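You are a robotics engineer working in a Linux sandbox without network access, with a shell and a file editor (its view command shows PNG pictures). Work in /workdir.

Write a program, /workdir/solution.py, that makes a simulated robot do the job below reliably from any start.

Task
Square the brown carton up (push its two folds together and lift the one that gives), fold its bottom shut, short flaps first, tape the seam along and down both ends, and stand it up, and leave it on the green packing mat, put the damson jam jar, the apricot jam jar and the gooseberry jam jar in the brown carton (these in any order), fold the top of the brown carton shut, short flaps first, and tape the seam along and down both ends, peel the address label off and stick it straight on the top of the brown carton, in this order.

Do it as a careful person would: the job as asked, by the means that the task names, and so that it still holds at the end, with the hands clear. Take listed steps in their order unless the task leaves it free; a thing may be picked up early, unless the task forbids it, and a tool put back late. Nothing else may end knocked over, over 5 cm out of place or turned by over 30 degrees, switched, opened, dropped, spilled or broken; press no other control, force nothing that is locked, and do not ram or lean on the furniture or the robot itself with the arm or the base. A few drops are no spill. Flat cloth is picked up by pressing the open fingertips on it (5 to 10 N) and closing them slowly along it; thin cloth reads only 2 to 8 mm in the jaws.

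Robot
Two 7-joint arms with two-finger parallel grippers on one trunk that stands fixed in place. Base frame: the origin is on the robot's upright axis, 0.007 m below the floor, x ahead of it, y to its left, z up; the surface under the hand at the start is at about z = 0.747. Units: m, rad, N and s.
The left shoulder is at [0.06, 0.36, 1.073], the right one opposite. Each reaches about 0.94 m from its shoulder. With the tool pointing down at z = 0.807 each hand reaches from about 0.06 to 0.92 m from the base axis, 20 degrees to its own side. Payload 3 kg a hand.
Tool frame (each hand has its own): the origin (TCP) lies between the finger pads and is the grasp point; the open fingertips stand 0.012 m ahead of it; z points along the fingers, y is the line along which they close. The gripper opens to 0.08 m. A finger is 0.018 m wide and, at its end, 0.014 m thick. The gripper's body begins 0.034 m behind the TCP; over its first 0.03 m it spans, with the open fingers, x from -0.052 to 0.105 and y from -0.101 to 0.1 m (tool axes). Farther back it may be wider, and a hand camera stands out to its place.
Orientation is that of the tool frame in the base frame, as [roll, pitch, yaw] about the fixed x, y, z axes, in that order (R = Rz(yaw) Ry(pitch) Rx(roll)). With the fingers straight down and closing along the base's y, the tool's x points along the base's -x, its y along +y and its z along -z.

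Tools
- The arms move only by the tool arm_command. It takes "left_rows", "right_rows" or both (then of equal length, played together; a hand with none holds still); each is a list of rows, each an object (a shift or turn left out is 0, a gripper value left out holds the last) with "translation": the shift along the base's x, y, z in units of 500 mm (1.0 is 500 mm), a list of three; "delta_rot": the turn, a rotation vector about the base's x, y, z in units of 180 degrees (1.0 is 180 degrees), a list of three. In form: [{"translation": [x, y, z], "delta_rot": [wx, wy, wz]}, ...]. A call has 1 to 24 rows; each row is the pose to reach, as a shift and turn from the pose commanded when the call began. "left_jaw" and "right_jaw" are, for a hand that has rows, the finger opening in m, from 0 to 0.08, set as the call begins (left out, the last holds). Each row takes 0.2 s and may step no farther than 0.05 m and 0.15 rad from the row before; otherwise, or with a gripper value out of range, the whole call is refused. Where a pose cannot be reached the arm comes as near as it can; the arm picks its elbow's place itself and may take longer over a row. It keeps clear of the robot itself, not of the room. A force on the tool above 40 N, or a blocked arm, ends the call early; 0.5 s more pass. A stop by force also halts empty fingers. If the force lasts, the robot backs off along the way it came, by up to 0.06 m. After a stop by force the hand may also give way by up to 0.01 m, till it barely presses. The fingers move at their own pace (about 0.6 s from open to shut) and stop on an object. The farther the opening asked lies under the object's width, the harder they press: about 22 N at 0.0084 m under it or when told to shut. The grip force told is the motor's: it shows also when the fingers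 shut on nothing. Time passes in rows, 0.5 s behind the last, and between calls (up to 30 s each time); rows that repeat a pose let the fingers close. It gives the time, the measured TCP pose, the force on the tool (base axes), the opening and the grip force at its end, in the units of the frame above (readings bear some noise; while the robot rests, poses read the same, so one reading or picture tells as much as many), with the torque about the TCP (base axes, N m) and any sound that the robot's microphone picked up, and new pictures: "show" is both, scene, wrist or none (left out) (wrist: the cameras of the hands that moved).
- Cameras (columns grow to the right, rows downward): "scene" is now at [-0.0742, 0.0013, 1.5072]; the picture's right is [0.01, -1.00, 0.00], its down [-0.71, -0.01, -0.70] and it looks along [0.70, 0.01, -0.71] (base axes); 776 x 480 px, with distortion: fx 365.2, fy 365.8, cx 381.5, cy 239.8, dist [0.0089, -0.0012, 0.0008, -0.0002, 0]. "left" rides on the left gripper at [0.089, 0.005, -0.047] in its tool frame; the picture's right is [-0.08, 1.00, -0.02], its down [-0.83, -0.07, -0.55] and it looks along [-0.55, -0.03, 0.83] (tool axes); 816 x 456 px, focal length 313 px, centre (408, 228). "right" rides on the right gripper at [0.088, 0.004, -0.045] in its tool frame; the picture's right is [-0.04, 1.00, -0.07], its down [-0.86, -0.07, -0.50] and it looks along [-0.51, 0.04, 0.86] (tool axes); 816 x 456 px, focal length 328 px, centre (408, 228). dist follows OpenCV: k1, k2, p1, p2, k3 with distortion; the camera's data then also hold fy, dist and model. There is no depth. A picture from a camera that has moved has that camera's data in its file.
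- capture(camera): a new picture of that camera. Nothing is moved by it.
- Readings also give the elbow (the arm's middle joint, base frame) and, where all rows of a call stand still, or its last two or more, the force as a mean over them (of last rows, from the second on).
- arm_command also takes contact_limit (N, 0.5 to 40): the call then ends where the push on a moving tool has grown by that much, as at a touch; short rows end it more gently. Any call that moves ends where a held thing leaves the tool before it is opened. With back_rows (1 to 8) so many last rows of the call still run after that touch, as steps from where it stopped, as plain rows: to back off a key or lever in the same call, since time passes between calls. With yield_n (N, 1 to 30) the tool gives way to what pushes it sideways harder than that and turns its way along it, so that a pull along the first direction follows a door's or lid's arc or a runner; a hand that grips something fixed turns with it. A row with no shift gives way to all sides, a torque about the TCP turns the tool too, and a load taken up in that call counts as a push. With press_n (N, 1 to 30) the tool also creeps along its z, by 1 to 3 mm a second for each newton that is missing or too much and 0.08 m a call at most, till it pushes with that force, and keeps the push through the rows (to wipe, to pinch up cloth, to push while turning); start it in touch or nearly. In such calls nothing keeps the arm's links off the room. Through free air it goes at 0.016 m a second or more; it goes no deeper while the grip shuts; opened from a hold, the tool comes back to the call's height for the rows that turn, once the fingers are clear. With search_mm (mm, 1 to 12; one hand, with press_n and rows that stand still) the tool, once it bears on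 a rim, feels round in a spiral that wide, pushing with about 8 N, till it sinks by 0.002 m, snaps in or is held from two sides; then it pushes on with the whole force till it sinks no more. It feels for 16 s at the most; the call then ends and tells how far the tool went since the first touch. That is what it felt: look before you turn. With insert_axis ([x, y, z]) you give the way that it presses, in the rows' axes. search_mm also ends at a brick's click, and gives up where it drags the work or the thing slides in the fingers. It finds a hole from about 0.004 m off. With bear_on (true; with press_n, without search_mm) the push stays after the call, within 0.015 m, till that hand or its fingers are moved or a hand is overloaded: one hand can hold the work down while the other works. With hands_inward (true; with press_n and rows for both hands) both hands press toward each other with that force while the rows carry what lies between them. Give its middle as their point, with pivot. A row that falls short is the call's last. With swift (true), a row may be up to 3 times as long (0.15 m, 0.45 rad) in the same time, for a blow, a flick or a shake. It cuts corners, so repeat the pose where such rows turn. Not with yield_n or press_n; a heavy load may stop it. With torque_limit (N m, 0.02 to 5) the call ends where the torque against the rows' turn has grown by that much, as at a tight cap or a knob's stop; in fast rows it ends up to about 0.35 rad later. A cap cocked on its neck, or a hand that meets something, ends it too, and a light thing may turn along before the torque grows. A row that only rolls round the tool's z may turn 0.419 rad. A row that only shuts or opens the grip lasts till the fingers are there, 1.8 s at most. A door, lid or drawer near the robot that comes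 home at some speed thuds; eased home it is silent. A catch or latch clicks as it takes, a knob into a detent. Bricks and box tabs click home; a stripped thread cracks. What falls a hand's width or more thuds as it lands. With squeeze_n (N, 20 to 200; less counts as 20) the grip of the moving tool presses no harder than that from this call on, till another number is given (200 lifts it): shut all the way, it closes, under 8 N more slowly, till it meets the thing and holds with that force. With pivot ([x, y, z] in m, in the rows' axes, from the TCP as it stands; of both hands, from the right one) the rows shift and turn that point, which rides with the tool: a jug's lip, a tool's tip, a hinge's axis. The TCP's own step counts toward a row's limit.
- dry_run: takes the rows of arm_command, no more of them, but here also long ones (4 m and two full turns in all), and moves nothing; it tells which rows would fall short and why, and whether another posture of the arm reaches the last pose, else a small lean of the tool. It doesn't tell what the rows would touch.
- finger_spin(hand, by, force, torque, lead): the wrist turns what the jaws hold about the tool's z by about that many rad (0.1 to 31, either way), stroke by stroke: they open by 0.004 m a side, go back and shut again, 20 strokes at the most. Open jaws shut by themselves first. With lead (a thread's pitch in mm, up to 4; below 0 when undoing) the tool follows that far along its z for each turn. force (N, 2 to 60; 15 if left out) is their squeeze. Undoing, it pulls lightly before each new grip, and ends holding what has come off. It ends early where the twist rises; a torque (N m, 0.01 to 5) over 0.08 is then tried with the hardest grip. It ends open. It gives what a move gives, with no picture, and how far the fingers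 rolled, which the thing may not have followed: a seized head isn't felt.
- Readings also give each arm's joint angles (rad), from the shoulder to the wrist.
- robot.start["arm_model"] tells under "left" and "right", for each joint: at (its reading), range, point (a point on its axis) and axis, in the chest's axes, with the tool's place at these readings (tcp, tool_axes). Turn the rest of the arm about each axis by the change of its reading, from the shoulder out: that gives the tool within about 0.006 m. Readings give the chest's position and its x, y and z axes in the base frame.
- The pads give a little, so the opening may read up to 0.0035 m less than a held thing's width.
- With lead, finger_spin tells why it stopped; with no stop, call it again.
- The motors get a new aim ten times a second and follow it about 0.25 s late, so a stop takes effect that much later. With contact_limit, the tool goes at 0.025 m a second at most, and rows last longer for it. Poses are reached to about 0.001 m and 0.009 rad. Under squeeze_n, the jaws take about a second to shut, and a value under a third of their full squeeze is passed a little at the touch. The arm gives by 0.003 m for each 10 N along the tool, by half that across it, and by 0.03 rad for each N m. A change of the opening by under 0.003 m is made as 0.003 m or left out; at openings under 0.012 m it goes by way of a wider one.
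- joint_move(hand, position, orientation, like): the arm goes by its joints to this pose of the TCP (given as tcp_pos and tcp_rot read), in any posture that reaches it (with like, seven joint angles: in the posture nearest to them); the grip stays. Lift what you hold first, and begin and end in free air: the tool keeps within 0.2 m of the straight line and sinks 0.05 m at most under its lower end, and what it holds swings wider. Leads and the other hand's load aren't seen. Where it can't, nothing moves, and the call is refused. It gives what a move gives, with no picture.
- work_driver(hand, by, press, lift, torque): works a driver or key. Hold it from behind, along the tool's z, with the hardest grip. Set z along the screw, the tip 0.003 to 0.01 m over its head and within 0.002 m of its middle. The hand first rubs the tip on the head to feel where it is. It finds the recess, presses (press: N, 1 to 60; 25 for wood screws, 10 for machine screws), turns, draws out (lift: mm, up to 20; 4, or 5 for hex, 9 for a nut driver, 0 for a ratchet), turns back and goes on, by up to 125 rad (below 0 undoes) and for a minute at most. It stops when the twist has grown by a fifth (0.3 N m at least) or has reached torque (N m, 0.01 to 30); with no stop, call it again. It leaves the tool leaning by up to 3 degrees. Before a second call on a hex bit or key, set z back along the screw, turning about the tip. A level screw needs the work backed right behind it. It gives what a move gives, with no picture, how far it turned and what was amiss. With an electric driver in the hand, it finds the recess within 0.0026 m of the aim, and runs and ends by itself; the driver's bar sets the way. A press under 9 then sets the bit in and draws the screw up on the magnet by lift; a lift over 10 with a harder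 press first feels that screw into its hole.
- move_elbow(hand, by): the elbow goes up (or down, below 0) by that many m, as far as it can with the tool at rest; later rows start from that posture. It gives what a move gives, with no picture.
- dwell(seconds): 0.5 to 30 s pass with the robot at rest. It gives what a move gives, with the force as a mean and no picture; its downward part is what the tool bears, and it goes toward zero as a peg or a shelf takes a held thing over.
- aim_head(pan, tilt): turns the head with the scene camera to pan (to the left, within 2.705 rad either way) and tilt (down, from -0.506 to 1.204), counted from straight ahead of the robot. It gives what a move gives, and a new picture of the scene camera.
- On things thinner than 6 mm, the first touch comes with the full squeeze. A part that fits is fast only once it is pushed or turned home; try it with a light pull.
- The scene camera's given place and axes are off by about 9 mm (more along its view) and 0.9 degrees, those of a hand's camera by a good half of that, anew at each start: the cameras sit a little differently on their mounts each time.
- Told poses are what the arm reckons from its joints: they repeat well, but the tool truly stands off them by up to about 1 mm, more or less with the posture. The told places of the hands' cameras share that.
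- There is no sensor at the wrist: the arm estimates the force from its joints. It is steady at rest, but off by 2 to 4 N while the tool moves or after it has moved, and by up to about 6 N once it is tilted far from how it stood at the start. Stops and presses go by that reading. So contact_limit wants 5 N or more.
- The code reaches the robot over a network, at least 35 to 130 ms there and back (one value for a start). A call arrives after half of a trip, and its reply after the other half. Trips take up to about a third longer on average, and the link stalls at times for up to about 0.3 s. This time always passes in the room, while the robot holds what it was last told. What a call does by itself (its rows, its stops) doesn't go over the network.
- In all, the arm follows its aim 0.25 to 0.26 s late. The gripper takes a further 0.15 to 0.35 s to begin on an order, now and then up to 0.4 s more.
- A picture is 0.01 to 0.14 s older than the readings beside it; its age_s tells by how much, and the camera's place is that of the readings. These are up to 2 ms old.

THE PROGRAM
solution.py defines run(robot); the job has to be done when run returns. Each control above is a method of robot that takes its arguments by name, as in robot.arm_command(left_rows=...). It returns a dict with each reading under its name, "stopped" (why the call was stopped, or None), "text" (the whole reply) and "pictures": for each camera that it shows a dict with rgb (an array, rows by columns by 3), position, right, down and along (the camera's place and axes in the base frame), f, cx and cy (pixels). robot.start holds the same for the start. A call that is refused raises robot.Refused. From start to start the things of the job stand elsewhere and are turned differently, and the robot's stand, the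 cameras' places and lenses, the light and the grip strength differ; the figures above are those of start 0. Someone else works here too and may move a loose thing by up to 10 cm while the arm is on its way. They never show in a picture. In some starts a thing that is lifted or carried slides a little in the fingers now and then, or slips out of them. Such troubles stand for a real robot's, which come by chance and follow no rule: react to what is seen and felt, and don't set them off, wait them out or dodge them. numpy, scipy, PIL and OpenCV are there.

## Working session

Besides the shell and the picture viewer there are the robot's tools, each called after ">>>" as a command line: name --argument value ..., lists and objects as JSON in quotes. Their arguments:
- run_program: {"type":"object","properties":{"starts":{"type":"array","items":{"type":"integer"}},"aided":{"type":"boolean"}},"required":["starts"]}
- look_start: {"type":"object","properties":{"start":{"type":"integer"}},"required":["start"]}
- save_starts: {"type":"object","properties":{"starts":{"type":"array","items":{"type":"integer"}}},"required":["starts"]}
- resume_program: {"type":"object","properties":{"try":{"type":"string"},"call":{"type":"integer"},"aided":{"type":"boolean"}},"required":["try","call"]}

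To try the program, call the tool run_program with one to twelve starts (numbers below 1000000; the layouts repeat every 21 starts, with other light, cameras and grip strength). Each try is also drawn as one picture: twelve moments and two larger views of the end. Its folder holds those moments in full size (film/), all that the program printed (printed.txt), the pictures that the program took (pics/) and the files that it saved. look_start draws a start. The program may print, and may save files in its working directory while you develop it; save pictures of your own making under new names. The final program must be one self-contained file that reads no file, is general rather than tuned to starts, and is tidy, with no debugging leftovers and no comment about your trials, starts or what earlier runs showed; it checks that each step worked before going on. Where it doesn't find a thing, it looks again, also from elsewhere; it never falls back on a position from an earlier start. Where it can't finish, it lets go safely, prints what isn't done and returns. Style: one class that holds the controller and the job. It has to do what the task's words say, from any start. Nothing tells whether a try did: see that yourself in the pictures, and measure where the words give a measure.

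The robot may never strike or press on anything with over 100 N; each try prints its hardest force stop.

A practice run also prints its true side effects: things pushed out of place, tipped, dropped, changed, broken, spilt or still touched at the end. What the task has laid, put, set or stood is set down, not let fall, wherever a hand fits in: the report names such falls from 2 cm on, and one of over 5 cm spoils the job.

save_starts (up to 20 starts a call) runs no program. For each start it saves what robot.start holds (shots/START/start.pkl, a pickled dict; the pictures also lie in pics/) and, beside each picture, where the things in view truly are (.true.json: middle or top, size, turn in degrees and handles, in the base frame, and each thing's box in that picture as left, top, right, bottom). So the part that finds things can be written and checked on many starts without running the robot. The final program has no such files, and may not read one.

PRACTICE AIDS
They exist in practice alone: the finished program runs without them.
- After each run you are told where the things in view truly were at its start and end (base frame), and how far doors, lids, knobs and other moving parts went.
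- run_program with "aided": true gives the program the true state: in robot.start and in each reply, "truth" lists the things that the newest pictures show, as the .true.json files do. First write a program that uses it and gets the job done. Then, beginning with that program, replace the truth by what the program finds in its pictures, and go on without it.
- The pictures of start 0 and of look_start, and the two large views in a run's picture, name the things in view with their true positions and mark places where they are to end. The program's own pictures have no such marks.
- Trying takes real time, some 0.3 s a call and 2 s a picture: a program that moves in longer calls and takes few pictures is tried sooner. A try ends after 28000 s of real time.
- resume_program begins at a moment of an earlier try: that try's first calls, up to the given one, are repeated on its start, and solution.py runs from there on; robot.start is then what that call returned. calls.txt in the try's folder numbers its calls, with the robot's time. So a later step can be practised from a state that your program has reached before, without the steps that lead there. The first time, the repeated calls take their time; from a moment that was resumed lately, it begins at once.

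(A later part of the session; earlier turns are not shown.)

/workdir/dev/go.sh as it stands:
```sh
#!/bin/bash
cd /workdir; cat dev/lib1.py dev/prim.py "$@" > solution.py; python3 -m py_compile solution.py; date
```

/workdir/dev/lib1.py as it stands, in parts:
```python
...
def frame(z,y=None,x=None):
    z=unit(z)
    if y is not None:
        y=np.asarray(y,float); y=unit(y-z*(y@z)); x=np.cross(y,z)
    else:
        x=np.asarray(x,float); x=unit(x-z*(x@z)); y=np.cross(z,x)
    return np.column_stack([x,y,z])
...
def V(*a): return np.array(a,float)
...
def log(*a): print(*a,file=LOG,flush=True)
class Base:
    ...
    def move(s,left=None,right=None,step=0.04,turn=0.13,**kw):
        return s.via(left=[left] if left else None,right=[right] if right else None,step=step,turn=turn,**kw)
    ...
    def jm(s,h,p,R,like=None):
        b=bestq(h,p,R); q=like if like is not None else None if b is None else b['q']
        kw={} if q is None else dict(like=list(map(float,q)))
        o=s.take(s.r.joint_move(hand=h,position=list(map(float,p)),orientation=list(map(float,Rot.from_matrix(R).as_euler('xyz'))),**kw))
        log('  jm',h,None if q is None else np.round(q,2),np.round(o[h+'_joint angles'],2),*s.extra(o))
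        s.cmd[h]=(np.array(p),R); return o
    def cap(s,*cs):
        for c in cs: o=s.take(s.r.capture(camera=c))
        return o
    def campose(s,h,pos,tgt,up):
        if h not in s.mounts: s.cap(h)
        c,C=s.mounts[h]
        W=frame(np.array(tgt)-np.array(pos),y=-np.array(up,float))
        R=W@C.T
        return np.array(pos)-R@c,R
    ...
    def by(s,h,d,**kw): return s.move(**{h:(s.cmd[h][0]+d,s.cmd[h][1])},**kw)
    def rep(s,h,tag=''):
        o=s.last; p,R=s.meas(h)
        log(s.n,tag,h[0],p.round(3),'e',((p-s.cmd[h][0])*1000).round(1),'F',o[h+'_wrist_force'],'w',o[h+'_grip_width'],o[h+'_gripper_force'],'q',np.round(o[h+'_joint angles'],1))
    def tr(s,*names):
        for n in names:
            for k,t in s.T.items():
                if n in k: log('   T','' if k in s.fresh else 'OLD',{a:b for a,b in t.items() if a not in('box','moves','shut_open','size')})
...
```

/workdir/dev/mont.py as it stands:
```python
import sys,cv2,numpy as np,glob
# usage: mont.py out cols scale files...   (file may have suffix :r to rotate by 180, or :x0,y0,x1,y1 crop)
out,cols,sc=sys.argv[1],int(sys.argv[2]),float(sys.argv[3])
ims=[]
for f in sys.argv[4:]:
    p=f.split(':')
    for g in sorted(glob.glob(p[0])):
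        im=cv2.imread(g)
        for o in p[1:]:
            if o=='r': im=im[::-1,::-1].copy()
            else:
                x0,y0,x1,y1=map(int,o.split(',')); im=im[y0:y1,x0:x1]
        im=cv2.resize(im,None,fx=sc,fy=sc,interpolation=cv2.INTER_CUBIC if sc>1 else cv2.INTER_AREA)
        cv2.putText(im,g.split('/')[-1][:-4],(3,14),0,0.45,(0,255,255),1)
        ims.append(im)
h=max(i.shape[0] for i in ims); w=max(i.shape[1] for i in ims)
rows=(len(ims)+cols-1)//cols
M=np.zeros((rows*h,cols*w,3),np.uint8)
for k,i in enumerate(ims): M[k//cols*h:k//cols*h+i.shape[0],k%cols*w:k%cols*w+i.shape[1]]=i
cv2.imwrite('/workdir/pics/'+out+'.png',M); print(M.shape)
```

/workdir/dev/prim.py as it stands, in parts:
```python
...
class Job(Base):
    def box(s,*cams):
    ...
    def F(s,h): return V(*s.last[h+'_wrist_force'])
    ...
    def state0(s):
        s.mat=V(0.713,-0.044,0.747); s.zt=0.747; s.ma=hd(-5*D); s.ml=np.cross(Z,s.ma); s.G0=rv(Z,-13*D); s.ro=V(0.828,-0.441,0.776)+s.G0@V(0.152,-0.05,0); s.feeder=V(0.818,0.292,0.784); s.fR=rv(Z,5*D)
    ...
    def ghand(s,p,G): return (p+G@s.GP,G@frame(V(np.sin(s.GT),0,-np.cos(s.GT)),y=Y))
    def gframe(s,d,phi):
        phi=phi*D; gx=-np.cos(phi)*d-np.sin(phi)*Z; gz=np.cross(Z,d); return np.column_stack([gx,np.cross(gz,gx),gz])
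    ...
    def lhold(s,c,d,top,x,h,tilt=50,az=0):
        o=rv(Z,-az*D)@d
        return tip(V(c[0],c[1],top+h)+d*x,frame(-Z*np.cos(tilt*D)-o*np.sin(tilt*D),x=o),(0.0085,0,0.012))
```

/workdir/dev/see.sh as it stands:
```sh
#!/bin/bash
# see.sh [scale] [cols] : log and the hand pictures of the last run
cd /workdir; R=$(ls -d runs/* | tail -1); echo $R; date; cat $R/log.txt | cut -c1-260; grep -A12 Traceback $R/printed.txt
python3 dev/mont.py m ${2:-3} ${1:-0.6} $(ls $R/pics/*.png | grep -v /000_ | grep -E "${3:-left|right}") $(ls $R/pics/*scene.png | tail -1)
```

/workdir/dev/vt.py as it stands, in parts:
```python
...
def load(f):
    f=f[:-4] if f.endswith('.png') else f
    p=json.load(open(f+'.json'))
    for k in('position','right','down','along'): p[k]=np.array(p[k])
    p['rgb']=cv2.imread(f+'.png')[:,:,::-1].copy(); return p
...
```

View /workdir/pics/m.png

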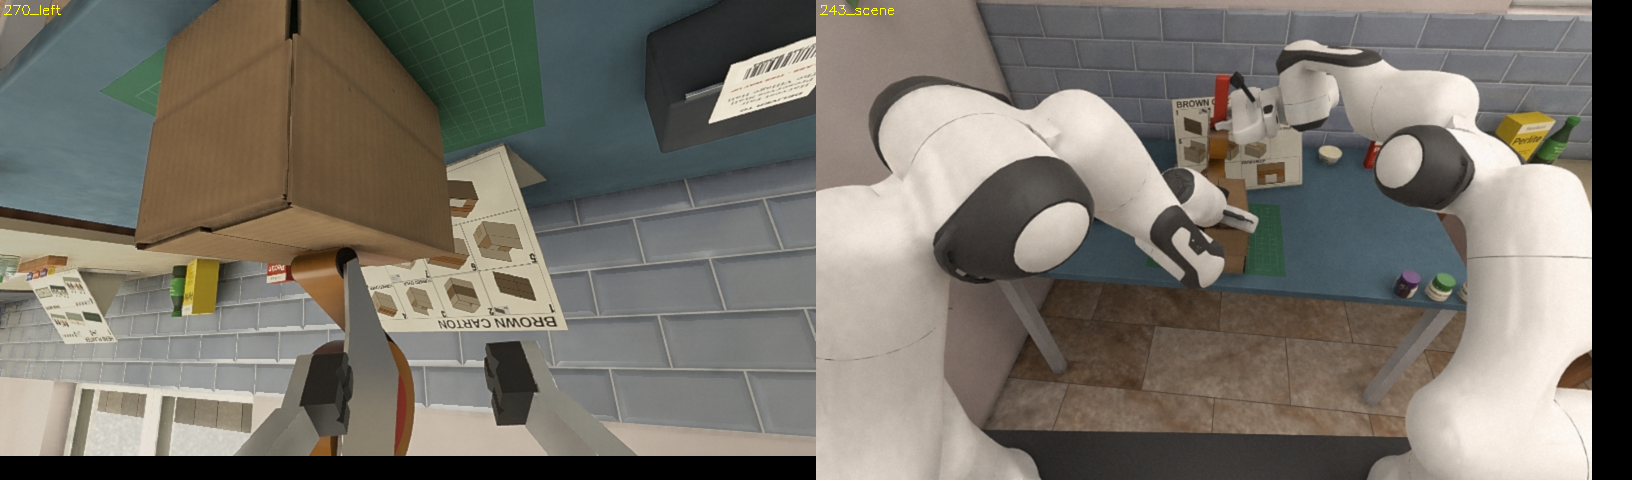

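```bash
cd /workdir && cat > dev/hist.py <<'EOF'
import pickle,sys
def hist(r):
    f=open(r+'/hist.pkl','rb'); H=[]
    while True:
        try: H.append(pickle.load(f))
        except EOFError: return H
EOF
python3 - <<'EOF'
import sys; sys.path.insert(0,'/workdir/dev')
from hist import *
H=hist('/workdir/runs/029_start0')
for i in (2,3,4,5): print(i,[l for l in H[i]['text'].split('\n') if not l.startswith(('left','right','chest','head'))],[k for k in H[i] if not k.startswith(('left','right'))])
EOF
cat > dev/e7.py <<'EOF'
def run(robot):
    s=Job(robot); s.state0(); zt=s.zt
    c=V(0.661,-0.038,0.866); top=0.916; d=-X; s.GP=V(-0.177,0.034,0)
    def g(x,h,ph): return s.ghand(V(c[0],c[1],top+h)+d*x,s.gframe(d,ph))
    def go(L):
        for x,h,ph in L:
            o=s.move(right=g(x,h,ph),step=0.004); log(s.n,x,h,ph,s.F('right'),o['right_grip_width'])
    A=lambda h: s.lhold(c+0.05*Y,d,top,-0.04,h,25,90)
    s.move(left=A(0.03),left_jaw=0.08); s.move(left=A(-0.008),step=0.006); s.rep('left')
    go([(0.03,0.009,70),(0.05,0.009,60),(0.07,0.009,50),(0.09,0.009,40),(0.1035,0.009,35),(0.108,0.005,30),(0.11,0,30)]+[(0.11,h,30) for h in(-0.01,-0.02,-0.03,-0.04,-0.05,-0.06,-0.07)]); s.box(); s.tr('gun')
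    go([(0.113,-0.07,40),(0.116,-0.07,50),(0.118,-0.07,60),(0.12,-0.07,65),(0.15,-0.07,50),(0.16,0.1,50)])
    s.by('right',V(0.1,-0.25,0)); s.by('left',0.1*Z)
    s.move(left=(V(0.8,0.02,1.05),frame(V(0,-0.3,-1),x=V(1,0.7,0)))); s.box('left','scene')
EOF
dev/go.sh dev/e7.py; tail -1 runs/030_start0/calls.txt
```

```text
2 ['t: 350.5', 'heard: rip', 'stops so far: 4, the hardest at 49 N'] ['stopped', 'text', 't', 'chest position', 'chest axes', 'head pan, tilt', 'heard', 'stops so far', 'truth']
3 ['t: 353.5', 'stops so far: 4, the hardest at 49 N'] ['stopped', 'text', 't', 'chest position', 'chest axes', 'head pan, tilt', 'stops so far', 'truth']
4 ['t: 354.9', 'stops so far: 4, the hardest at 49 N'] ['stopped', 'text', 't', 'chest position', 'chest axes', 'head pan, tilt', 'stops so far', 'truth']
5 ['t: 356.4', 'heard: rip', 'stops so far: 4, the hardest at 49 N'] ['stopped', 'text', 't', 'chest position', 'chest axes', 'head pan, tilt', 'heard', 'stops so far', 'truth']
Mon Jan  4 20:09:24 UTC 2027
223 380.2 s capture
```

>>> resume_program --try "030_start0" --call 223 --aided true

```text
start 0: the program ran to its end; ended at 442 s after 29 calls; force stops 0; side effects: jam gun is still touched; picture: runs/031_start0/film.png
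truly, at the start (base frame, m): brown carton middle [0.743, -0.018, 0.749], turned -99.0 degrees; green packing mat top [0.713, -0.044, 0.747], turned -95.0 degrees; damson jam jar middle [0.518, -0.104, 0.779], turned 65.0 degrees; brown carton inside top [0.701, -0.011, 0.82], turned -99.0 degrees; apricot jam jar middle [0.553, -0.331, 0.779], turned 151.0 degrees; gooseberry jam jar middle [0.771, -0.297, 0.779], turned -94.0 degrees; address label middle [0.778, 0.288, 0.822], turned -85.0 degrees; brown carton right bottom flap middle [0.636, -0.173, 0.751], turned to -0.0 degrees (shut 90.0, open 0.0); brown carton back bottom flap middle [0.637, -0.142, 0.757], turned to 0.0 degrees (shut 90.0, open 0.0); brown carton right wall middle [0.715, -0.186, 0.751], turned to 2.0 degrees (shut 90.0, open 0.0); brown carton back wall middle [0.72, -0.156, 0.757], turned to 178.0 degrees (shut 90.0, open 0.0); brown carton left bottom flap middle [0.669, 0.025, 0.755], turned to 0.0 degrees (shut 90.0, open 0.0); label feeder middle [0.818, 0.292, 0.784], turned -85.0 degrees; brown carton front bottom flap middle [0.66, -0.004, 0.749], turned to 0.0 degrees (shut 90.0, open 0.0); brown carton left wall middle [0.748, 0.012, 0.755], turned to 2.0 degrees (shut 90.0, open 0.0); brown carton back top flap middle [0.803, -0.17, 0.757], turned to 0.0 degrees (shut 90.0, open 0.0)
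truly, at the end (base frame, m): brown carton middle [0.664, 0.034, 0.866], turned -180.0 degrees; damson jam jar middle [0.503, -0.508, 0.779], turned 31.0 degrees; brown carton inside top [0.664, -0.038, 0.908], turned -180.0 degrees; apricot jam jar middle [0.488, -0.667, 0.779], turned 151.0 degrees; gooseberry jam jar middle [0.495, -0.588, 0.779], turned -125.0 degrees; address label middle [0.778, 0.288, 0.822], turned -85.0 degrees; red tape gun middle [0.556, -0.291, 1.139], turned -1.0 degrees; brown carton left bottom flap middle [0.727, -0.037, 0.906], turned to 96.2 degrees (shut 90.0, open 0.0); brown carton front bottom flap middle [0.664, -0.002, 0.914], turned to 90.5 degrees (shut 90.0, open 0.0); brown carton left wall middle [0.763, -0.038, 0.866], turned to 87.5 degrees (shut 90.0, open 0.0); brown carton back bottom flap middle [0.658, -0.074, 0.914], turned to 90.5 degrees (shut 90.0, open 0.0); brown carton right bottom flap middle [0.594, -0.04, 0.907], turned to 95.8 degrees (shut 90.0, open 0.0); brown carton back wall middle [0.658, -0.11, 0.866], turned to 92.5 degrees (shut 90.0, open 0.0); brown carton left top flap middle [0.763, -0.038, 0.786], turned to 0.0 degrees (shut 90.0, open 0.0); brown carton front top flap middle [0.664, 0.033, 0.782], turned to 1.1 degrees (shut 90.0, open 0.0); brown carton right wall middle [0.559, -0.038, 0.866], turned to 87.5 degrees (shut 90.0, open 0.0)
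truly, parts that move: brown carton right bottom flap turns from 90 (shut) to 0 (open) degrees: -0 at the start, -0 to 95.8 on the way, 95.8 at the end; brown carton back bottom flap turns from 90 (shut) to 0 (open) degrees: 0 at the start, 0 to 90.5 on the way, 90.5 at the end; brown carton right wall turns from 90 (shut) to 0 (open) degrees: 2 at the start, 2 to 87.6 on the way, 87.5 at the end; brown carton back wall turns from 90 (shut) to 0 (open) degrees: 178 at the start, 92.4 to 178 on the way, 92.5 at the end; brown carton left bottom flap turns from 90 (shut) to 0 (open) degrees: 0 at the start, 0 to 96.2 on the way, 96.2 at the end; brown carton front bottom flap turns from 90 (shut) to 0 (open) degrees: 0 at the start, 0 to 90.6 on the way, 90.5 at the end; brown carton left wall turns from 90 (shut) to 0 (open) degrees: 2 at the start, 2 to 87.5 on the way, 87.5 at the end; brown carton back top flap turns from 90 (shut) to 0 (open) degrees: 0 at the start, -0.3 to 0.3 on the way, 0 at the end
```

```bash
cd /workdir && dev/see.sh 1 2 left
```

```text
runs/031_start0
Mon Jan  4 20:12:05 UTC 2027
2  l [0.701 0.009 0.93 ] e [ 0.3 -0.8  7.7] F [-1.8, -0.2, 14.4] w 0.0797 0.6 q [-0.3  0.9  1.   1.6 -0.4  0.8 -0.9]
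3 0.03 0.009 70 [-0.7  0.4  4.3] 0.022
4 0.05 0.009 60 [ 0.5 -0.1  2. ] 0.022
5 0.07 0.009 50 [-0.8  0.9 -0.1] 0.022
6 0.09 0.009 40 [ 0.4  0.5 -0.1] 0.022
  ! 7 heard: snap
7 0.1035 0.009 35 [-1.4 -0.9  1.7] 0.022
8 0.108 0.005 30 [-3.3 -0.8  2.9] 0.0223
9 0.11 0 30 [-8.5 -0.5  7.8] 0.0226
10 0.11 -0.01 30 [-2.6 -0.6  4.3] 0.0242
11 0.11 -0.02 30 [-3.  -0.8  3.5] 0.0254
12 0.11 -0.03 30 [-2.7 -0.7  3.5] 0.0267
13 0.11 -0.04 30 [-2.9  0.   3.5] 0.0285
14 0.11 -0.05 30 [-3.2 -1.3  6.7] 0.0295
15 0.11 -0.06 30 [-3.7 -2.2  8.5] 0.0307
16 0.11 -0.07 30 [-2.9 -0.9  8.9] 0.0325
17  A bb=90.5 bw=92.5 fb=90.5 ft=1.5 rb=95.8 rt=-0 rw=87.5
   box [ 0.6609 -0.0379  0.866 ] l [ 1.  0. -0.] a [-0.  0. -1.] res 0.001
   T  {'name': 'red tape gun', 'centre': [0.453, -0.04, 0.984], 'yaw': -6.0, 'tilt': 85, 'foot_top_z': [0.913, 1.054], 'handles': [[0.36, -0.032, 0.97]]}
18 0.113 -0.07 40 [-2.6 -1.7  9.9] 0.0341
  ! 19 heard: rip
19 0.116 -0.07 50 [-4.4 -1.4 12.8] 0.0366
  ! 20 heard: rip
20 0.118 -0.07 60 [-5.  -0.6 16.1] 0.04
  ! 21 heard: rip
21 0.12 -0.07 65 [-4.1 -0.9 20.6] 0.0422
  ! 22 heard: rip, rip, rip
22 0.15 -0.07 50 [-1.3  0.7  1. ] 0.0406
  ! 23 heard: rip
  ! 24 heard: snap
24 0.16 0.1 50 [-0.1  0.8 -3.8] 0.0245
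  ! 27 left hand out of reach, approached as far as the arm can: row 8 (row 8: the arm is stretched; short by 0.005 m and 0.035 rad)
29  A bb=90.5 bw=92.5 fb=90.5 ft=1.1 lb=96.2 lt=0 lw=87.5 rb=95.8 rw=87.5
   box [ 0.6611 -0.038   0.8659] l [1. 0. 0.] a [ 0.  0. -1.] res 0.001
(960, 1632, 3)
```

View /workdir/pics/m.png

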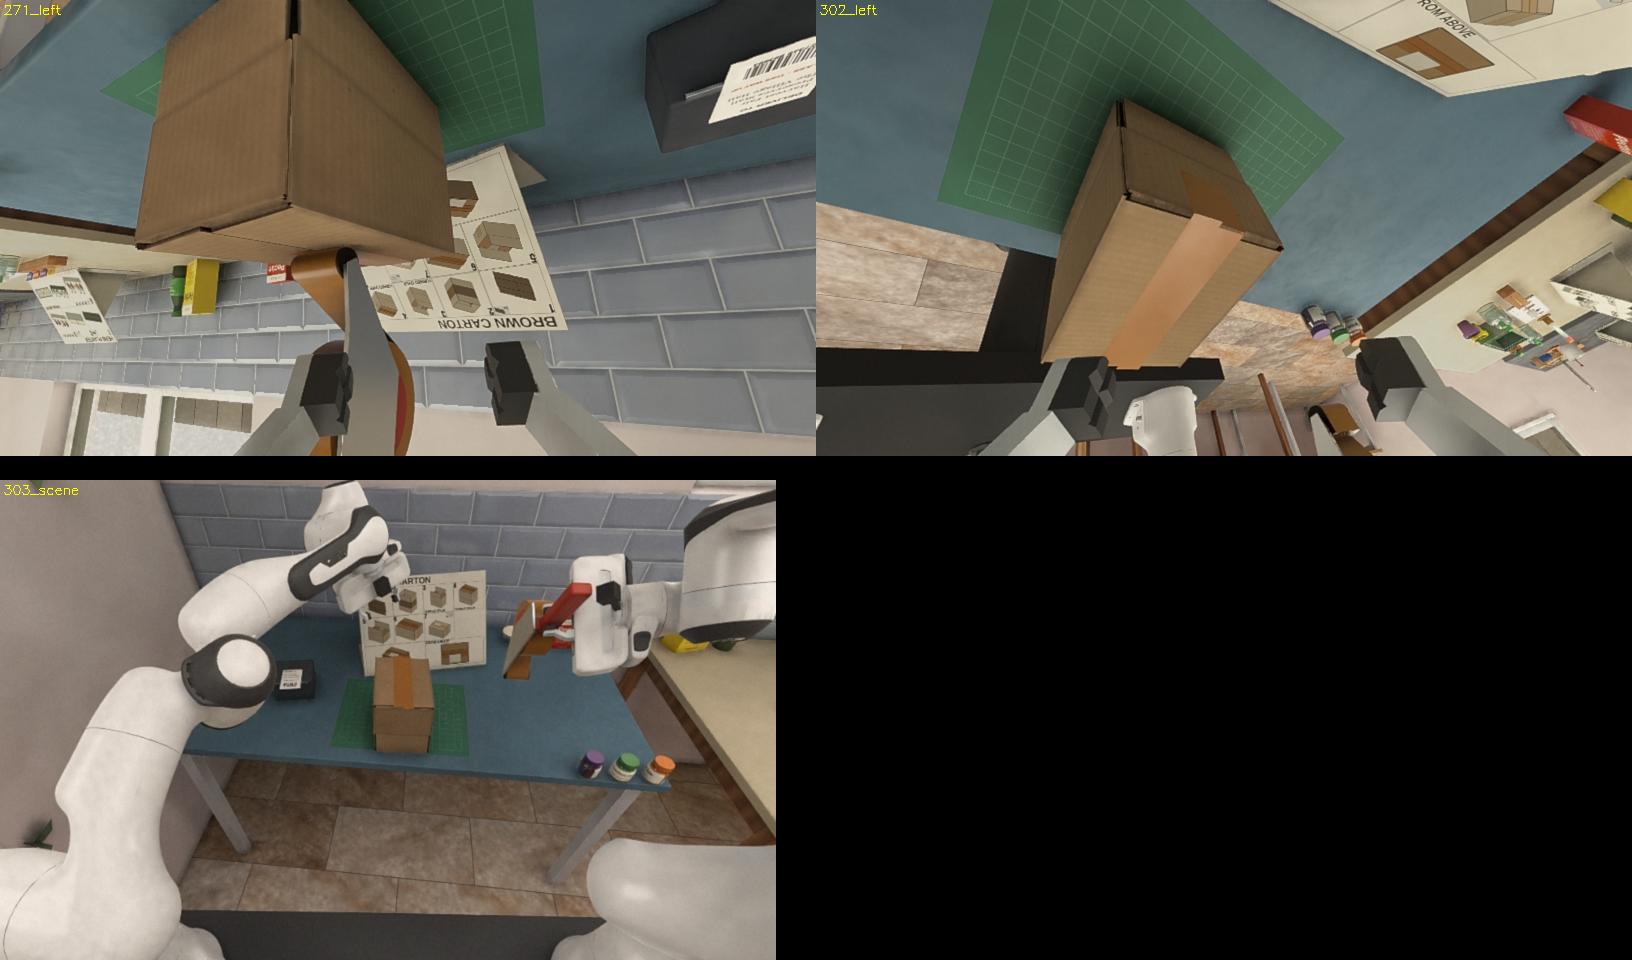

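```bash
cd /workdir && ls runs/031_start0/film runs/031_start0/pics | tr '\n' ' '; python3 dev/mont.py m 3 3 $(ls runs/031_start0/pics/*scene.png | grep -v 000_ | sed 's/$/:320,140,480,290/') runs/029_start0/pics/262_left.png:420,110,580,260
```

```text
runs/031_start0/film: 00_347s.png 01_366s.png 02_366s.png 03_386s.png 04_406s.png 05_406s.png 06_413s.png 07_413s.png 08_435s.png 09_442s.png 10_442s.png 11_442s.png  runs/031_start0/pics: 271_left.json 271_left.png 290_scene.json 290_scene.png 302_left.json 302_left.png 303_scene.json 303_scene.png (450, 1440, 3)
```

View /workdir/pics/m.png

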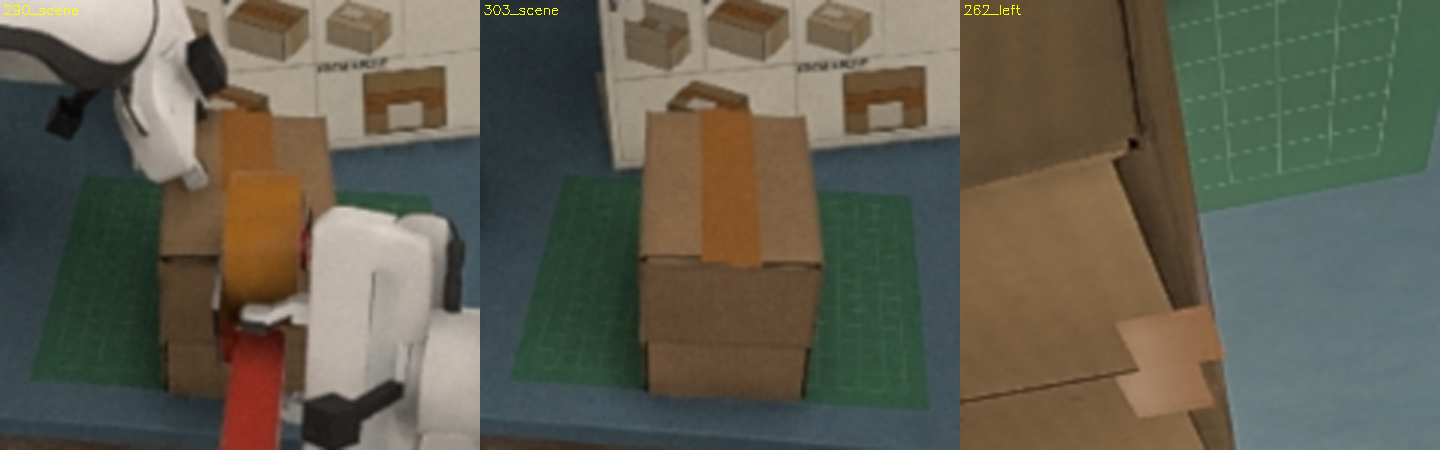

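```bash
cd /workdir && cat > dev/e7.py <<'EOF'
def run(robot):
    s=Job(robot); s.state0(); zt=s.zt
    c=V(0.661,-0.038,0.866); top=0.916; d=-X; s.GP=V(-0.177,0.034,0)
    def g(x,h,ph): return s.ghand(V(c[0],c[1],top+h)+d*x,s.gframe(d,ph))
    def go(L):
        for x,h,ph in L:
            o=s.move(right=g(x,h,ph),step=0.004); log(s.n,x,h,ph,s.F('right'),o['right_grip_width'])
    s.jm('left',*s.campose('left',V(0.7,0.15,1.02),V(0.63,-0.04,0.92),-Z))
    go([(0.01,0.009,79),(0.045,0.009,79)]); s.cap('left')
    go([(0.07,0.009,65)]); s.cap('left')
    go([(0.1035,0.009,65)]); s.cap('left')
    go([(0.1035,0.015,65),(0.11,0.015,30)]); s.cap('left')
    A=lambda h: s.lhold(c+0.05*Y,d,top,-0.04,h,25,90)
    s.move(left=A(0.03),left_jaw=0.08); s.move(left=A(-0.008),step=0.006); s.rep('left')
    go([(0.123,0.01,30),(0.123,-0.004,30),(0.116,-0.004,30),(0.113,-0.004,30)]+[(0.112,h,30) for h in(-0.01,-0.02,-0.03,-0.04,-0.05,-0.06,-0.07)]); s.box(); s.tr('gun')
    go([(0.113,-0.07,40),(0.116,-0.07,50),(0.118,-0.07,60),(0.12,-0.07,65),(0.15,-0.07,50)])
    s.by('right',V(0,-0.25,0.1)); s.box('scene')
EOF
dev/go.sh dev/e7.py
```

```text
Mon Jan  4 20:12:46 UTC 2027
```

>>> resume_program --try "030_start0" --call 223 --aided true

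```text
start 0: the program ran to its end; ended at 435 s after 33 calls; force stops 0; side effects: jam carton front bottom is still touched; jam gun is still touched; picture: runs/032_start0/film.png
truly, at the start (base frame, m): brown carton middle [0.743, -0.018, 0.749], turned -99.0 degrees; green packing mat top [0.713, -0.044, 0.747], turned -95.0 degrees; damson jam jar middle [0.518, -0.104, 0.779], turned 65.0 degrees; brown carton inside top [0.701, -0.011, 0.82], turned -99.0 degrees; apricot jam jar middle [0.553, -0.331, 0.779], turned 151.0 degrees; gooseberry jam jar middle [0.771, -0.297, 0.779], turned -94.0 degrees; address label middle [0.778, 0.288, 0.822], turned -85.0 degrees; brown carton right bottom flap middle [0.636, -0.173, 0.751], turned to -0.0 degrees (shut 90.0, open 0.0); brown carton back bottom flap middle [0.637, -0.142, 0.757], turned to 0.0 degrees (shut 90.0, open 0.0); brown carton right wall middle [0.715, -0.186, 0.751], turned to 2.0 degrees (shut 90.0, open 0.0); brown carton back wall middle [0.72, -0.156, 0.757], turned to 178.0 degrees (shut 90.0, open 0.0); brown carton left bottom flap middle [0.669, 0.025, 0.755], turned to 0.0 degrees (shut 90.0, open 0.0); label feeder middle [0.818, 0.292, 0.784], turned -85.0 degrees; brown carton front bottom flap middle [0.66, -0.004, 0.749], turned to 0.0 degrees (shut 90.0, open 0.0); brown carton left wall middle [0.748, 0.012, 0.755], turned to 2.0 degrees (shut 90.0, open 0.0); brown carton back top flap middle [0.803, -0.17, 0.757], turned to 0.0 degrees (shut 90.0, open 0.0)
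truly, at the end (base frame, m): brown carton middle [0.666, 0.034, 0.866], turned -178.0 degrees; damson jam jar middle [0.503, -0.508, 0.779], turned 31.0 degrees; brown carton inside top [0.668, -0.038, 0.908], turned -178.0 degrees; apricot jam jar middle [0.488, -0.667, 0.779], turned 151.0 degrees; gooseberry jam jar middle [0.495, -0.588, 0.779], turned -125.0 degrees; address label middle [0.778, 0.288, 0.822], turned -85.0 degrees; brown carton front bottom flap middle [0.667, -0.002, 0.914], turned to 90.5 degrees (shut 90.0, open 0.0); brown carton left bottom flap middle [0.732, -0.035, 0.906], turned to 96.0 degrees (shut 90.0, open 0.0); red tape gun middle [0.458, -0.287, 1.087], turned -1.0 degrees; brown carton back bottom flap middle [0.664, -0.074, 0.914], turned to 90.5 degrees (shut 90.0, open 0.0); brown carton left wall middle [0.767, -0.035, 0.866], turned to 87.6 degrees (shut 90.0, open 0.0); brown carton right bottom flap middle [0.599, -0.041, 0.906], turned to 95.8 degrees (shut 90.0, open 0.0); brown carton back wall middle [0.665, -0.11, 0.866], turned to 92.4 degrees (shut 90.0, open 0.0); brown carton front top flap middle [0.666, 0.033, 0.782], turned to 0.9 degrees (shut 90.0, open 0.0); brown carton right wall middle [0.564, -0.041, 0.866], turned to 87.6 degrees (shut 90.0, open 0.0); brown carton back top flap middle [0.665, -0.11, 0.782], turned to 0.6 degrees (shut 90.0, open 0.0)
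truly, parts that move: brown carton right bottom flap turns from 90 (shut) to 0 (open) degrees: -0 at the start, -0 to 95.8 on the way, 95.8 at the end; brown carton back bottom flap turns from 90 (shut) to 0 (open) degrees: 0 at the start, 0 to 90.5 on the way, 90.5 at the end; brown carton right wall turns from 90 (shut) to 0 (open) degrees: 2 at the start, 2 to 87.6 on the way, 87.6 at the end; brown carton back wall turns from 90 (shut) to 0 (open) degrees: 178 at the start, 92.4 to 178 on the way, 92.4 at the end; brown carton left bottom flap turns from 90 (shut) to 0 (open) degrees: 0 at the start, 0 to 96.2 on the way, 96 at the end; brown carton front bottom flap turns from 90 (shut) to 0 (open) degrees: 0 at the start, 0 to 90.5 on the way, 90.5 at the end; brown carton left wall turns from 90 (shut) to 0 (open) degrees: 2 at the start, 2 to 87.6 on the way, 87.6 at the end; brown carton back top flap turns from 90 (shut) to 0 (open) degrees: 0 at the start, -0.3 to 0.9 on the way, 0.6 at the end
```

```bash
cd /workdir && dev/see.sh 0.7 3 left
```

```text
runs/032_start0
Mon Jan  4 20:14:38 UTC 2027
  jm left [ 0.06  0.48  0.34  1.59  0.41  1.14 -1.67] [ 0.06  0.48  0.34  1.59  0.42  1.14 -1.67]
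2 0.01 0.009 79 [-1.4  1.   3.4] 0.022
  ! 3 heard: rip
3 0.045 0.009 79 [ 0.1 -0.3  3.9] 0.022
  ! 5 heard: rip, rip
5 0.07 0.009 65 [0.8 0.3 2. ] 0.022
  ! 7 heard: rip
7 0.1035 0.009 65 [-0.4 -1.4  2.4] 0.022
9 0.1035 0.015 65 [-0.9 -0.2 -4.5] 0.022
11 0.11 0.015 30 [-1.1 -0.9 -4.3] 0.022
14  l [0.701 0.009 0.93 ] e [ 0.3 -0.6  7.9] F [-3.6, 1.1, 14.6] w 0.0794 0.1 q [ 0.2  0.6  0.3  1.6  0.3  0.8 -1.4]
15 0.123 0.01 30 [-1.7 -1.1 -4.2] 0.022
16 0.123 -0.004 30 [-1.2 -1.5 -4.1] 0.022
17 0.116 -0.004 30 [-3.2 -1.5 -4.1] 0.022
18 0.113 -0.004 30 [-6.1 -1.1 -3.4] 0.022
  ! 19 heard: rip
19 0.112 -0.01 30 [-9.6  0.3  0.8] 0.022
20 0.112 -0.02 30 [-17.2   1.6  11.2] 0.022
21 0.112 -0.03 30 [-1.4 -1.1 -4.1] 0.022
22 0.112 -0.04 30 [-0.1 -2.1 -4.1] 0.022
23 0.112 -0.05 30 [-2.  -0.9 -4.1] 0.022
24 0.112 -0.06 30 [-1.9 -0.1 -4.1] 0.022
25 0.112 -0.07 30 [-2.6 -0.5 -5. ] 0.022
26  A bb=90.5 bw=92.4 fb=90.5 ft=1.1 lb=96 lw=87.6 rb=95.8 rt=-0 rw=87.6
   box [ 0.6658 -0.038   0.8659] l [ 1.    0.03 -0.  ] a [-0.  0. -1.] res 0.001
   T  {'name': 'red tape gun', 'centre': [0.452, -0.037, 0.96], 'yaw': 0.0, 'tilt': 90, 'foot_top_z': [0.828, 1.093], 'handles': [[0.363, -0.037, 0.994]]}
27 0.113 -0.07 40 [-1.   0.4 -4.1] 0.022
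28 0.116 -0.07 50 [-2.1  0.3 -3.8] 0.022
29 0.118 -0.07 60 [-12.3   2.3   4.8] 0.0229
30 0.12 -0.07 65 [-16.8   3.4  11.3] 0.0236
31 0.15 -0.07 50 [-1.2 -0.4 -4.8] 0.0226
  ! 32 heard: snap
33  A bb=90.5 bt=0.6 bw=92.4 fb=90.5 ft=0.9 lb=96 lw=87.6 rb=95.8 rw=87.6
   box [ 0.6655 -0.038   0.8659] l [1.   0.03 0.  ] a [-0.  0. -1.] res 0.001
(672, 1713, 3)
```

View /workdir/pics/m.png

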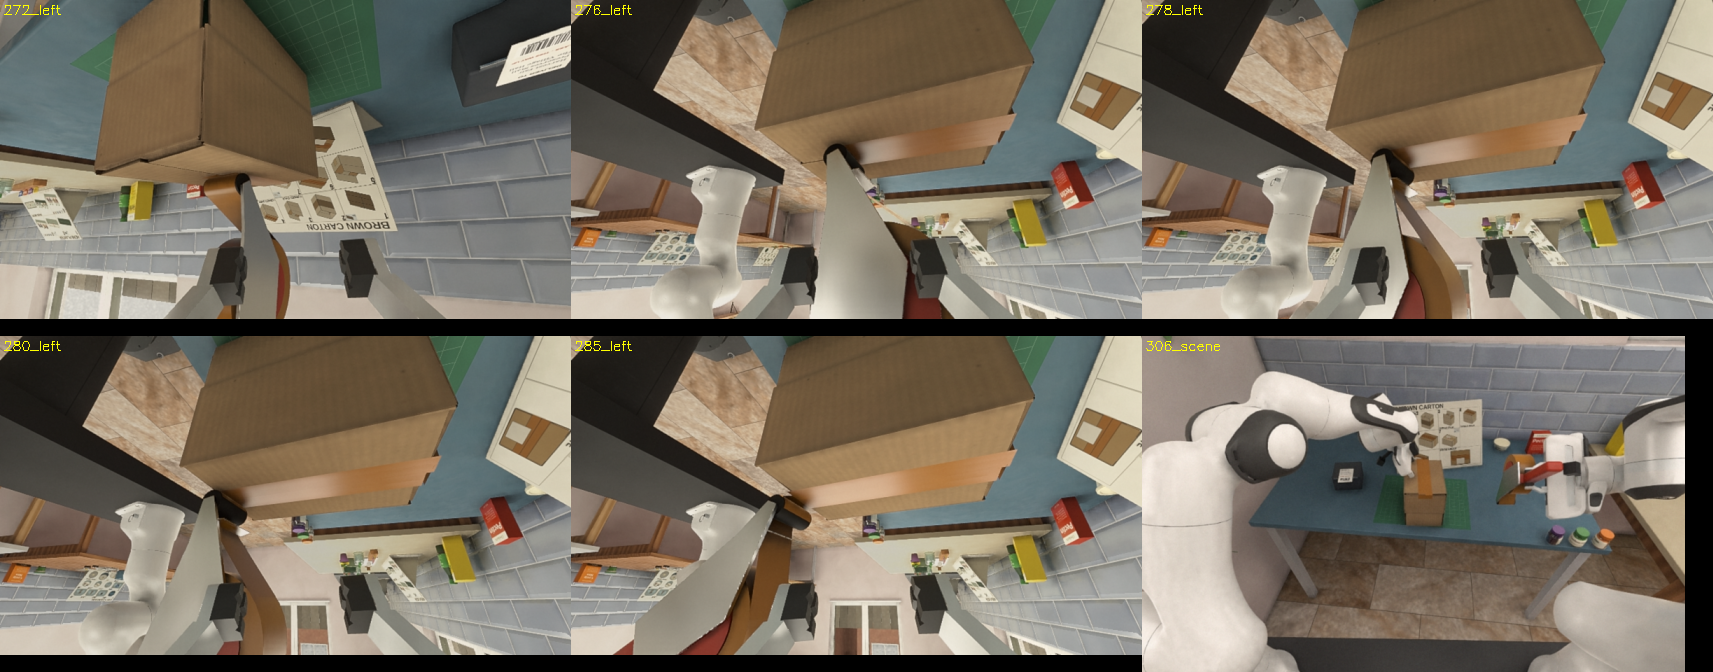

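```bash
cd /workdir && cat > dev/e7.py <<'EOF'
def run(robot):
    s=Job(robot); s.state0(); zt=s.zt
    c=V(0.661,-0.038,0.866); top=0.916; d=-X; s.GP=V(-0.177,0.034,0)
    def g(x,h,ph): return s.ghand(V(c[0],c[1],top+h)+d*x,s.gframe(d,ph))
    def go(L):
        for x,h,ph in L:
            o=s.move(right=g(x,h,ph),step=0.004); log(s.n,x,h,ph,s.F('right'),o['right_grip_width'],s.F('left'))
    for h in (-0.008,-0.014,-0.02,-0.03,-0.045):
        s.move(right=g(0.122,h,30)); go([(0.114,h,30)]); s.move(right=g(0.122,h,30))
    s.move(right=g(0.122,-0.004,30))
    go([(0.114,round(h,3),30) for h in np.arange(-0.004,-0.03,-0.003)]+[(0.114,-0.04,30),(0.114,-0.05,30),(0.114,-0.06,30)]); s.box()
    s.by('right',V(-0.03,0,0)); s.by('right',V(0,-0.25,0.1)); s.box('scene')
EOF
dev/go.sh dev/e7.py
```

```text
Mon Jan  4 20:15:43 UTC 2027
```

>>> resume_program --try "032_start0" --call 239 --aided true

```text
start 0: the program ran to its end; ended at 442 s after 32 calls; force stops 0; side effects: jam carton front bottom is still touched; jam gun is still touched; picture: runs/033_start0/film.png
truly, at the start (base frame, m): brown carton middle [0.743, -0.018, 0.749], turned -99.0 degrees; green packing mat top [0.713, -0.044, 0.747], turned -95.0 degrees; damson jam jar middle [0.518, -0.104, 0.779], turned 65.0 degrees; brown carton inside top [0.701, -0.011, 0.82], turned -99.0 degrees; apricot jam jar middle [0.553, -0.331, 0.779], turned 151.0 degrees; gooseberry jam jar middle [0.771, -0.297, 0.779], turned -94.0 degrees; address label middle [0.778, 0.288, 0.822], turned -85.0 degrees; brown carton right bottom flap middle [0.636, -0.173, 0.751], turned to -0.0 degrees (shut 90.0, open 0.0); brown carton back bottom flap middle [0.637, -0.142, 0.757],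 turned to 0.0 degrees (shut 90.0, open 0.0); brown carton right wall middle [0.715, -0.186, 0.751], turned to 2.0 degrees (shut 90.0, open 0.0); brown carton back wall middle [0.72, -0.156, 0.757], turned to 178.0 degrees (shut 90.0, open 0.0); brown carton left bottom flap middle [0.669, 0.025, 0.755], turned to 0.0 degrees (shut 90.0, open 0.0); label feeder middle [0.818, 0.292, 0.784], turned -85.0 degrees; brown carton front bottom flap middle [0.66, -0.004, 0.749], turned to 0.0 degrees (shut 90.0, open 0.0); brown carton left wall middle [0.748, 0.012, 0.755], turned to 2.0 degrees (shut 90.0, open 0.0); brown carton back top flap middle [0.803, -0.17, 0.757], turned to 0.0 degrees (shut 90.0, open 0.0)
truly, at the end (base frame, m): brown carton middle [0.666, 0.034, 0.866], turned -179.0 degrees; damson jam jar middle [0.503, -0.508, 0.779], turned 31.0 degrees; brown carton inside top [0.667, -0.038, 0.908], turned -179.0 degrees; apricot jam jar middle [0.488, -0.667, 0.779], turned 151.0 degrees; gooseberry jam jar middle [0.495, -0.588, 0.779], turned -125.0 degrees; address label middle [0.778, 0.288, 0.822], turned -85.0 degrees; brown carton front bottom flap middle [0.667, -0.002, 0.914], turned to 90.5 degrees (shut 90.0, open 0.0); red tape gun middle [0.421, -0.287, 1.07], turned 0.0 degrees; brown carton back bottom flap middle [0.663, -0.074, 0.914], turned to 90.4 degrees (shut 90.0, open 0.0); brown carton right bottom flap middle [0.598, -0.041, 0.907], turned to 95.8 degrees (shut 90.0, open 0.0); brown carton back wall middle [0.663, -0.11, 0.866], turned to 92.4 degrees (shut 90.0, open 0.0); brown carton front top flap middle [0.666, 0.033, 0.782], turned to 0.8 degrees (shut 90.0, open 0.0); brown carton right wall middle [0.563, -0.041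, 0.866], turned to 87.6 degrees (shut 90.0, open 0.0); brown carton back top flap middle [0.663, -0.11, 0.782], turned to 0.6 degrees (shut 90.0, open 0.0); brown carton right top flap middle [0.563, -0.04, 0.786], turned to -0.0 degrees (shut 90.0, open 0.0); label feeder middle [0.818, 0.292, 0.784], turned -85.0 degrees
truly, parts that move: brown carton right bottom flap turns from 90 (shut) to 0 (open) degrees: -0 at the start, -0 to 95.8 on the way, 95.8 at the end; brown carton back bottom flap turns from 90 (shut) to 0 (open) degrees: 0 at the start, 0 to 90.5 on the way, 90.4 at the end; brown carton right wall turns from 90 (shut) to 0 (open) degrees: 2 at the start, 2 to 87.6 on the way, 87.6 at the end; brown carton back wall turns from 90 (shut) to 0 (open) degrees: 178 at the start, 92.4 to 178 on the way, 92.4 at the end; brown carton left bottom flap turns from 90 (shut) to 0 (open) degrees: 0 at the start, 0 to 0 on the way, 0 at the end; brown carton front bottom flap turns from 90 (shut) to 0 (open) degrees: 0 at the start, 0 to 90.5 on the way, 90.5 at the end; brown carton left wall turns from 90 (shut) to 0 (open) degrees: 2 at the start, 2 to 2 on the way, 2 at the end; brown carton back top flap turns from 90 (shut) to 0 (open) degrees: 0 at the start, -0.3 to 0.6 on the way, 0.6 at the end
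```

```bash
cd /workdir && dev/see.sh 0.7 3 left
```

```text
runs/033_start0
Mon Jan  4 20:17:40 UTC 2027
  ! 2 heard: rip
2 0.114 -0.008 30 [-7.7 -1.2 -2.1] 0.022 [ 0.2 -0.2 14.7]
5 0.114 -0.014 30 [-7.8 -0.3 -1.5] 0.022 [ 1.3 -1.1 14.4]
  ! 8 heard: rip
8 0.114 -0.02 30 [-5.6 -0.5 -3.9] 0.0223 [-0.4 -0.8 15.3]
11 0.114 -0.03 30 [-6.7  1.2 -3. ] 0.0223 [-0.8 -1.2 14.9]
  ! 14 heard: rip
14 0.114 -0.045 30 [-4.8  0.1 -2.5] 0.0223 [-1.2 -1.1 15.5]
  ! 17 heard: rip
17 0.114 -0.004 30 [-5.   0.3 -4.3] 0.0223 [-1.3 -0.9 15.2]
18 0.114 -0.007 30 [-6.4 -0.3 -2.5] 0.0223 [-0.4 -1.4 14.7]
19 0.114 -0.01 30 [-9.9 -0.2  2.8] 0.0223 [ 0.5 -1.3 14.5]
20 0.114 -0.013 30 [-11.4  -0.7   4.6] 0.022 [ 1.7 -1.3 13.2]
21 0.114 -0.016 30 [-14.2   0.3   7.5] 0.022 [ 3.1 -1.4 12.8]
22 0.114 -0.019 30 [-15.7   1.8   8.2] 0.022 [ 4.2 -0.8 12.9]
23 0.114 -0.022 30 [-17.3   1.4  10.7] 0.0223 [ 5.9 -1.8 11.9]
24 0.114 -0.025 30 [-1.9 -0.9 -4.1] 0.022 [ 4.2 -0.3 13. ]
25 0.114 -0.028 30 [-1.3 -1.6 -3.4] 0.022 [ 3.7 -0.1 13.4]
26 0.114 -0.04 30 [-0.6 -0.1 -2.6] 0.022 [ 3.7 -0.3 13.2]
27 0.114 -0.05 30 [-1.   0.1 -3.2] 0.022 [ 3.6 -0.2 13.6]
28 0.114 -0.06 30 [-2.4  1.4 -2.6] 0.022 [ 3.6 -0.2 13.4]
29  A bb=90.4 bw=92.4 fb=90.5 ft=0.9 rb=95.8 rt=-0 rw=87.6
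   box [ 0.6657 -0.0381  0.866 ] l [1.   0.03 0.  ] a [ 0. -0. -1.] res 0.002
  ! 31 heard: snap
32  A bb=90.4 bt=0.6 bw=92.4 fb=90.5 ft=0.8 rb=95.8 rt=-0 rw=87.6
   box [ 0.6646 -0.038   0.866 ] l [ 1.    0.02 -0.  ] a [-0.  0. -1.] res 0.001
(336, 1629, 3)
```

```bash
cd /workdir && cat > dev/e7.py <<'EOF'
def run(robot):
    s=Job(robot); s.state0(); zt=s.zt
    c=V(0.661,-0.038,0.866); top=0.916; d=-X; s.GP=V(-0.177,0.034,0)
    def g(x,h,ph): return s.ghand(V(c[0],c[1],top+h)+d*x,s.gframe(d,ph))
    def go(L):
        for x,h,ph in L:
            o=s.move(right=g(x,h,ph),step=0.004); log(s.n,x,h,ph,s.F('right'),o['right_grip_width'],s.F('left'))
    s.move(right=g(0.122,-0.012,30))
    go([(0.114,round(h,3),30) for h in np.arange(-0.012,-0.075,-0.004)])
    go([(0.119,-0.06,30),(0.119,-0.06,45),(0.122,-0.06,55),(0.128,-0.06,65),(0.14,-0.06,65),(0.16,-0.06,65),(0.18,-0.06,65),(0.2,-0.06,65),(0.2,-0.03,65),(0.2,0,65),(0.2,0.03,65)])
    s.by('right',V(0,-0.25,0.05)); s.box('scene')
EOF
dev/go.sh dev/e7.py
```

```text
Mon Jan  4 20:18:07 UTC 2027
```

>>> resume_program --try "032_start0" --call 239 --aided true

```text
start 0: the program ran to its end; ended at 453 s after 30 calls; force stops 0; side effects: jam carton front bottom is still touched; jam gun is still touched; picture: runs/034_start0/film.png
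truly, at the start (base frame, m): brown carton middle [0.743, -0.018, 0.749], turned -99.0 degrees; green packing mat top [0.713, -0.044, 0.747], turned -95.0 degrees; damson jam jar middle [0.518, -0.104, 0.779], turned 65.0 degrees; brown carton inside top [0.701, -0.011, 0.82], turned -99.0 degrees; apricot jam jar middle [0.553, -0.331, 0.779], turned 151.0 degrees; gooseberry jam jar middle [0.771, -0.297, 0.779], turned -94.0 degrees; address label middle [0.778, 0.288, 0.822], turned -85.0 degrees; brown carton right bottom flap middle [0.636, -0.173, 0.751], turned to -0.0 degrees (shut 90.0, open 0.0); brown carton back bottom flap middle [0.637, -0.142, 0.757], turned to 0.0 degrees (shut 90.0, open 0.0); brown carton right wall middle [0.715, -0.186, 0.751], turned to 2.0 degrees (shut 90.0, open 0.0); brown carton back wall middle [0.72, -0.156, 0.757], turned to 178.0 degrees (shut 90.0, open 0.0); brown carton left bottom flap middle [0.669, 0.025, 0.755], turned to 0.0 degrees (shut 90.0, open 0.0); label feeder middle [0.818, 0.292, 0.784], turned -85.0 degrees; brown carton front bottom flap middle [0.66, -0.004, 0.749], turned to 0.0 degrees (shut 90.0, open 0.0); brown carton left wall middle [0.748, 0.012, 0.755], turned to 2.0 degrees (shut 90.0, open 0.0); brown carton back top flap middle [0.803, -0.17, 0.757], turned to 0.0 degrees (shut 90.0, open 0.0)
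truly, at the end (base frame, m): brown carton middle [0.664, 0.033, 0.866], turned -180.0 degrees; damson jam jar middle [0.503, -0.508, 0.779], turned 31.0 degrees; brown carton inside top [0.665, -0.039, 0.908], turned -180.0 degrees; apricot jam jar middle [0.488, -0.667, 0.779], turned 151.0 degrees; gooseberry jam jar middle [0.495, -0.588, 0.779], turned -125.0 degrees; address label middle [0.778, 0.288, 0.822], turned -85.0 degrees; brown carton front bottom flap middle [0.664, -0.003, 0.914], turned to 90.5 degrees (shut 90.0, open 0.0); red tape gun middle [0.449, -0.286, 1.145], turned 1.0 degrees; brown carton back bottom flap middle [0.659, -0.075, 0.914], turned to 90.4 degrees (shut 90.0, open 0.0); brown carton left wall middle [0.764, -0.039, 0.866], turned to 87.6 degrees (shut 90.0, open 0.0); brown carton right bottom flap middle [0.595, -0.041, 0.907], turned to 95.8 degrees (shut 90.0, open 0.0); brown carton back wall middle [0.659, -0.111, 0.866], turned to 92.4 degrees (shut 90.0, open 0.0); brown carton front top flap middle [0.664, 0.032, 0.782], turned to 0.9 degrees (shut 90.0, open 0.0); brown carton right wall middle [0.56, -0.039, 0.866], turned to 87.6 degrees (shut 90.0, open 0.0); brown carton left top flap middle [0.764, -0.039, 0.786], turned to 0.0 degrees (shut 90.0, open 0.0); brown carton back top flap middle [0.659, -0.11, 0.782], turned to 0.6 degrees (shut 90.0, open 0.0)
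truly, parts that move: brown carton right bottom flap turns from 90 (shut) to 0 (open) degrees: -0 at the start, -0 to 95.8 on the way, 95.8 at the end; brown carton back bottom flap turns from 90 (shut) to 0 (open) degrees: 0 at the start, 0 to 90.5 on the way, 90.4 at the end; brown carton right wall turns from 90 (shut) to 0 (open) degrees: 2 at the start, 2 to 87.6 on the way, 87.6 at the end; brown carton back wall turns from 90 (shut) to 0 (open) degrees: 178 at the start, 92.4 to 178 on the way, 92.4 at the end; brown carton left bottom flap turns from 90 (shut) to 0 (open) degrees: 0 at the start, 0 to 0 on the way, 0 at the end; brown carton front bottom flap turns from 90 (shut) to 0 (open) degrees: 0 at the start, 0 to 90.5 on the way, 90.5 at the end; brown carton left wall turns from 90 (shut) to 0 (open) degrees: 2 at the start, 2 to 87.6 on the way, 87.6 at the end; brown carton back top flap turns from 90 (shut) to 0 (open) degrees: 0 at the start, 0 to 0.6 on the way, 0.6 at the end
```

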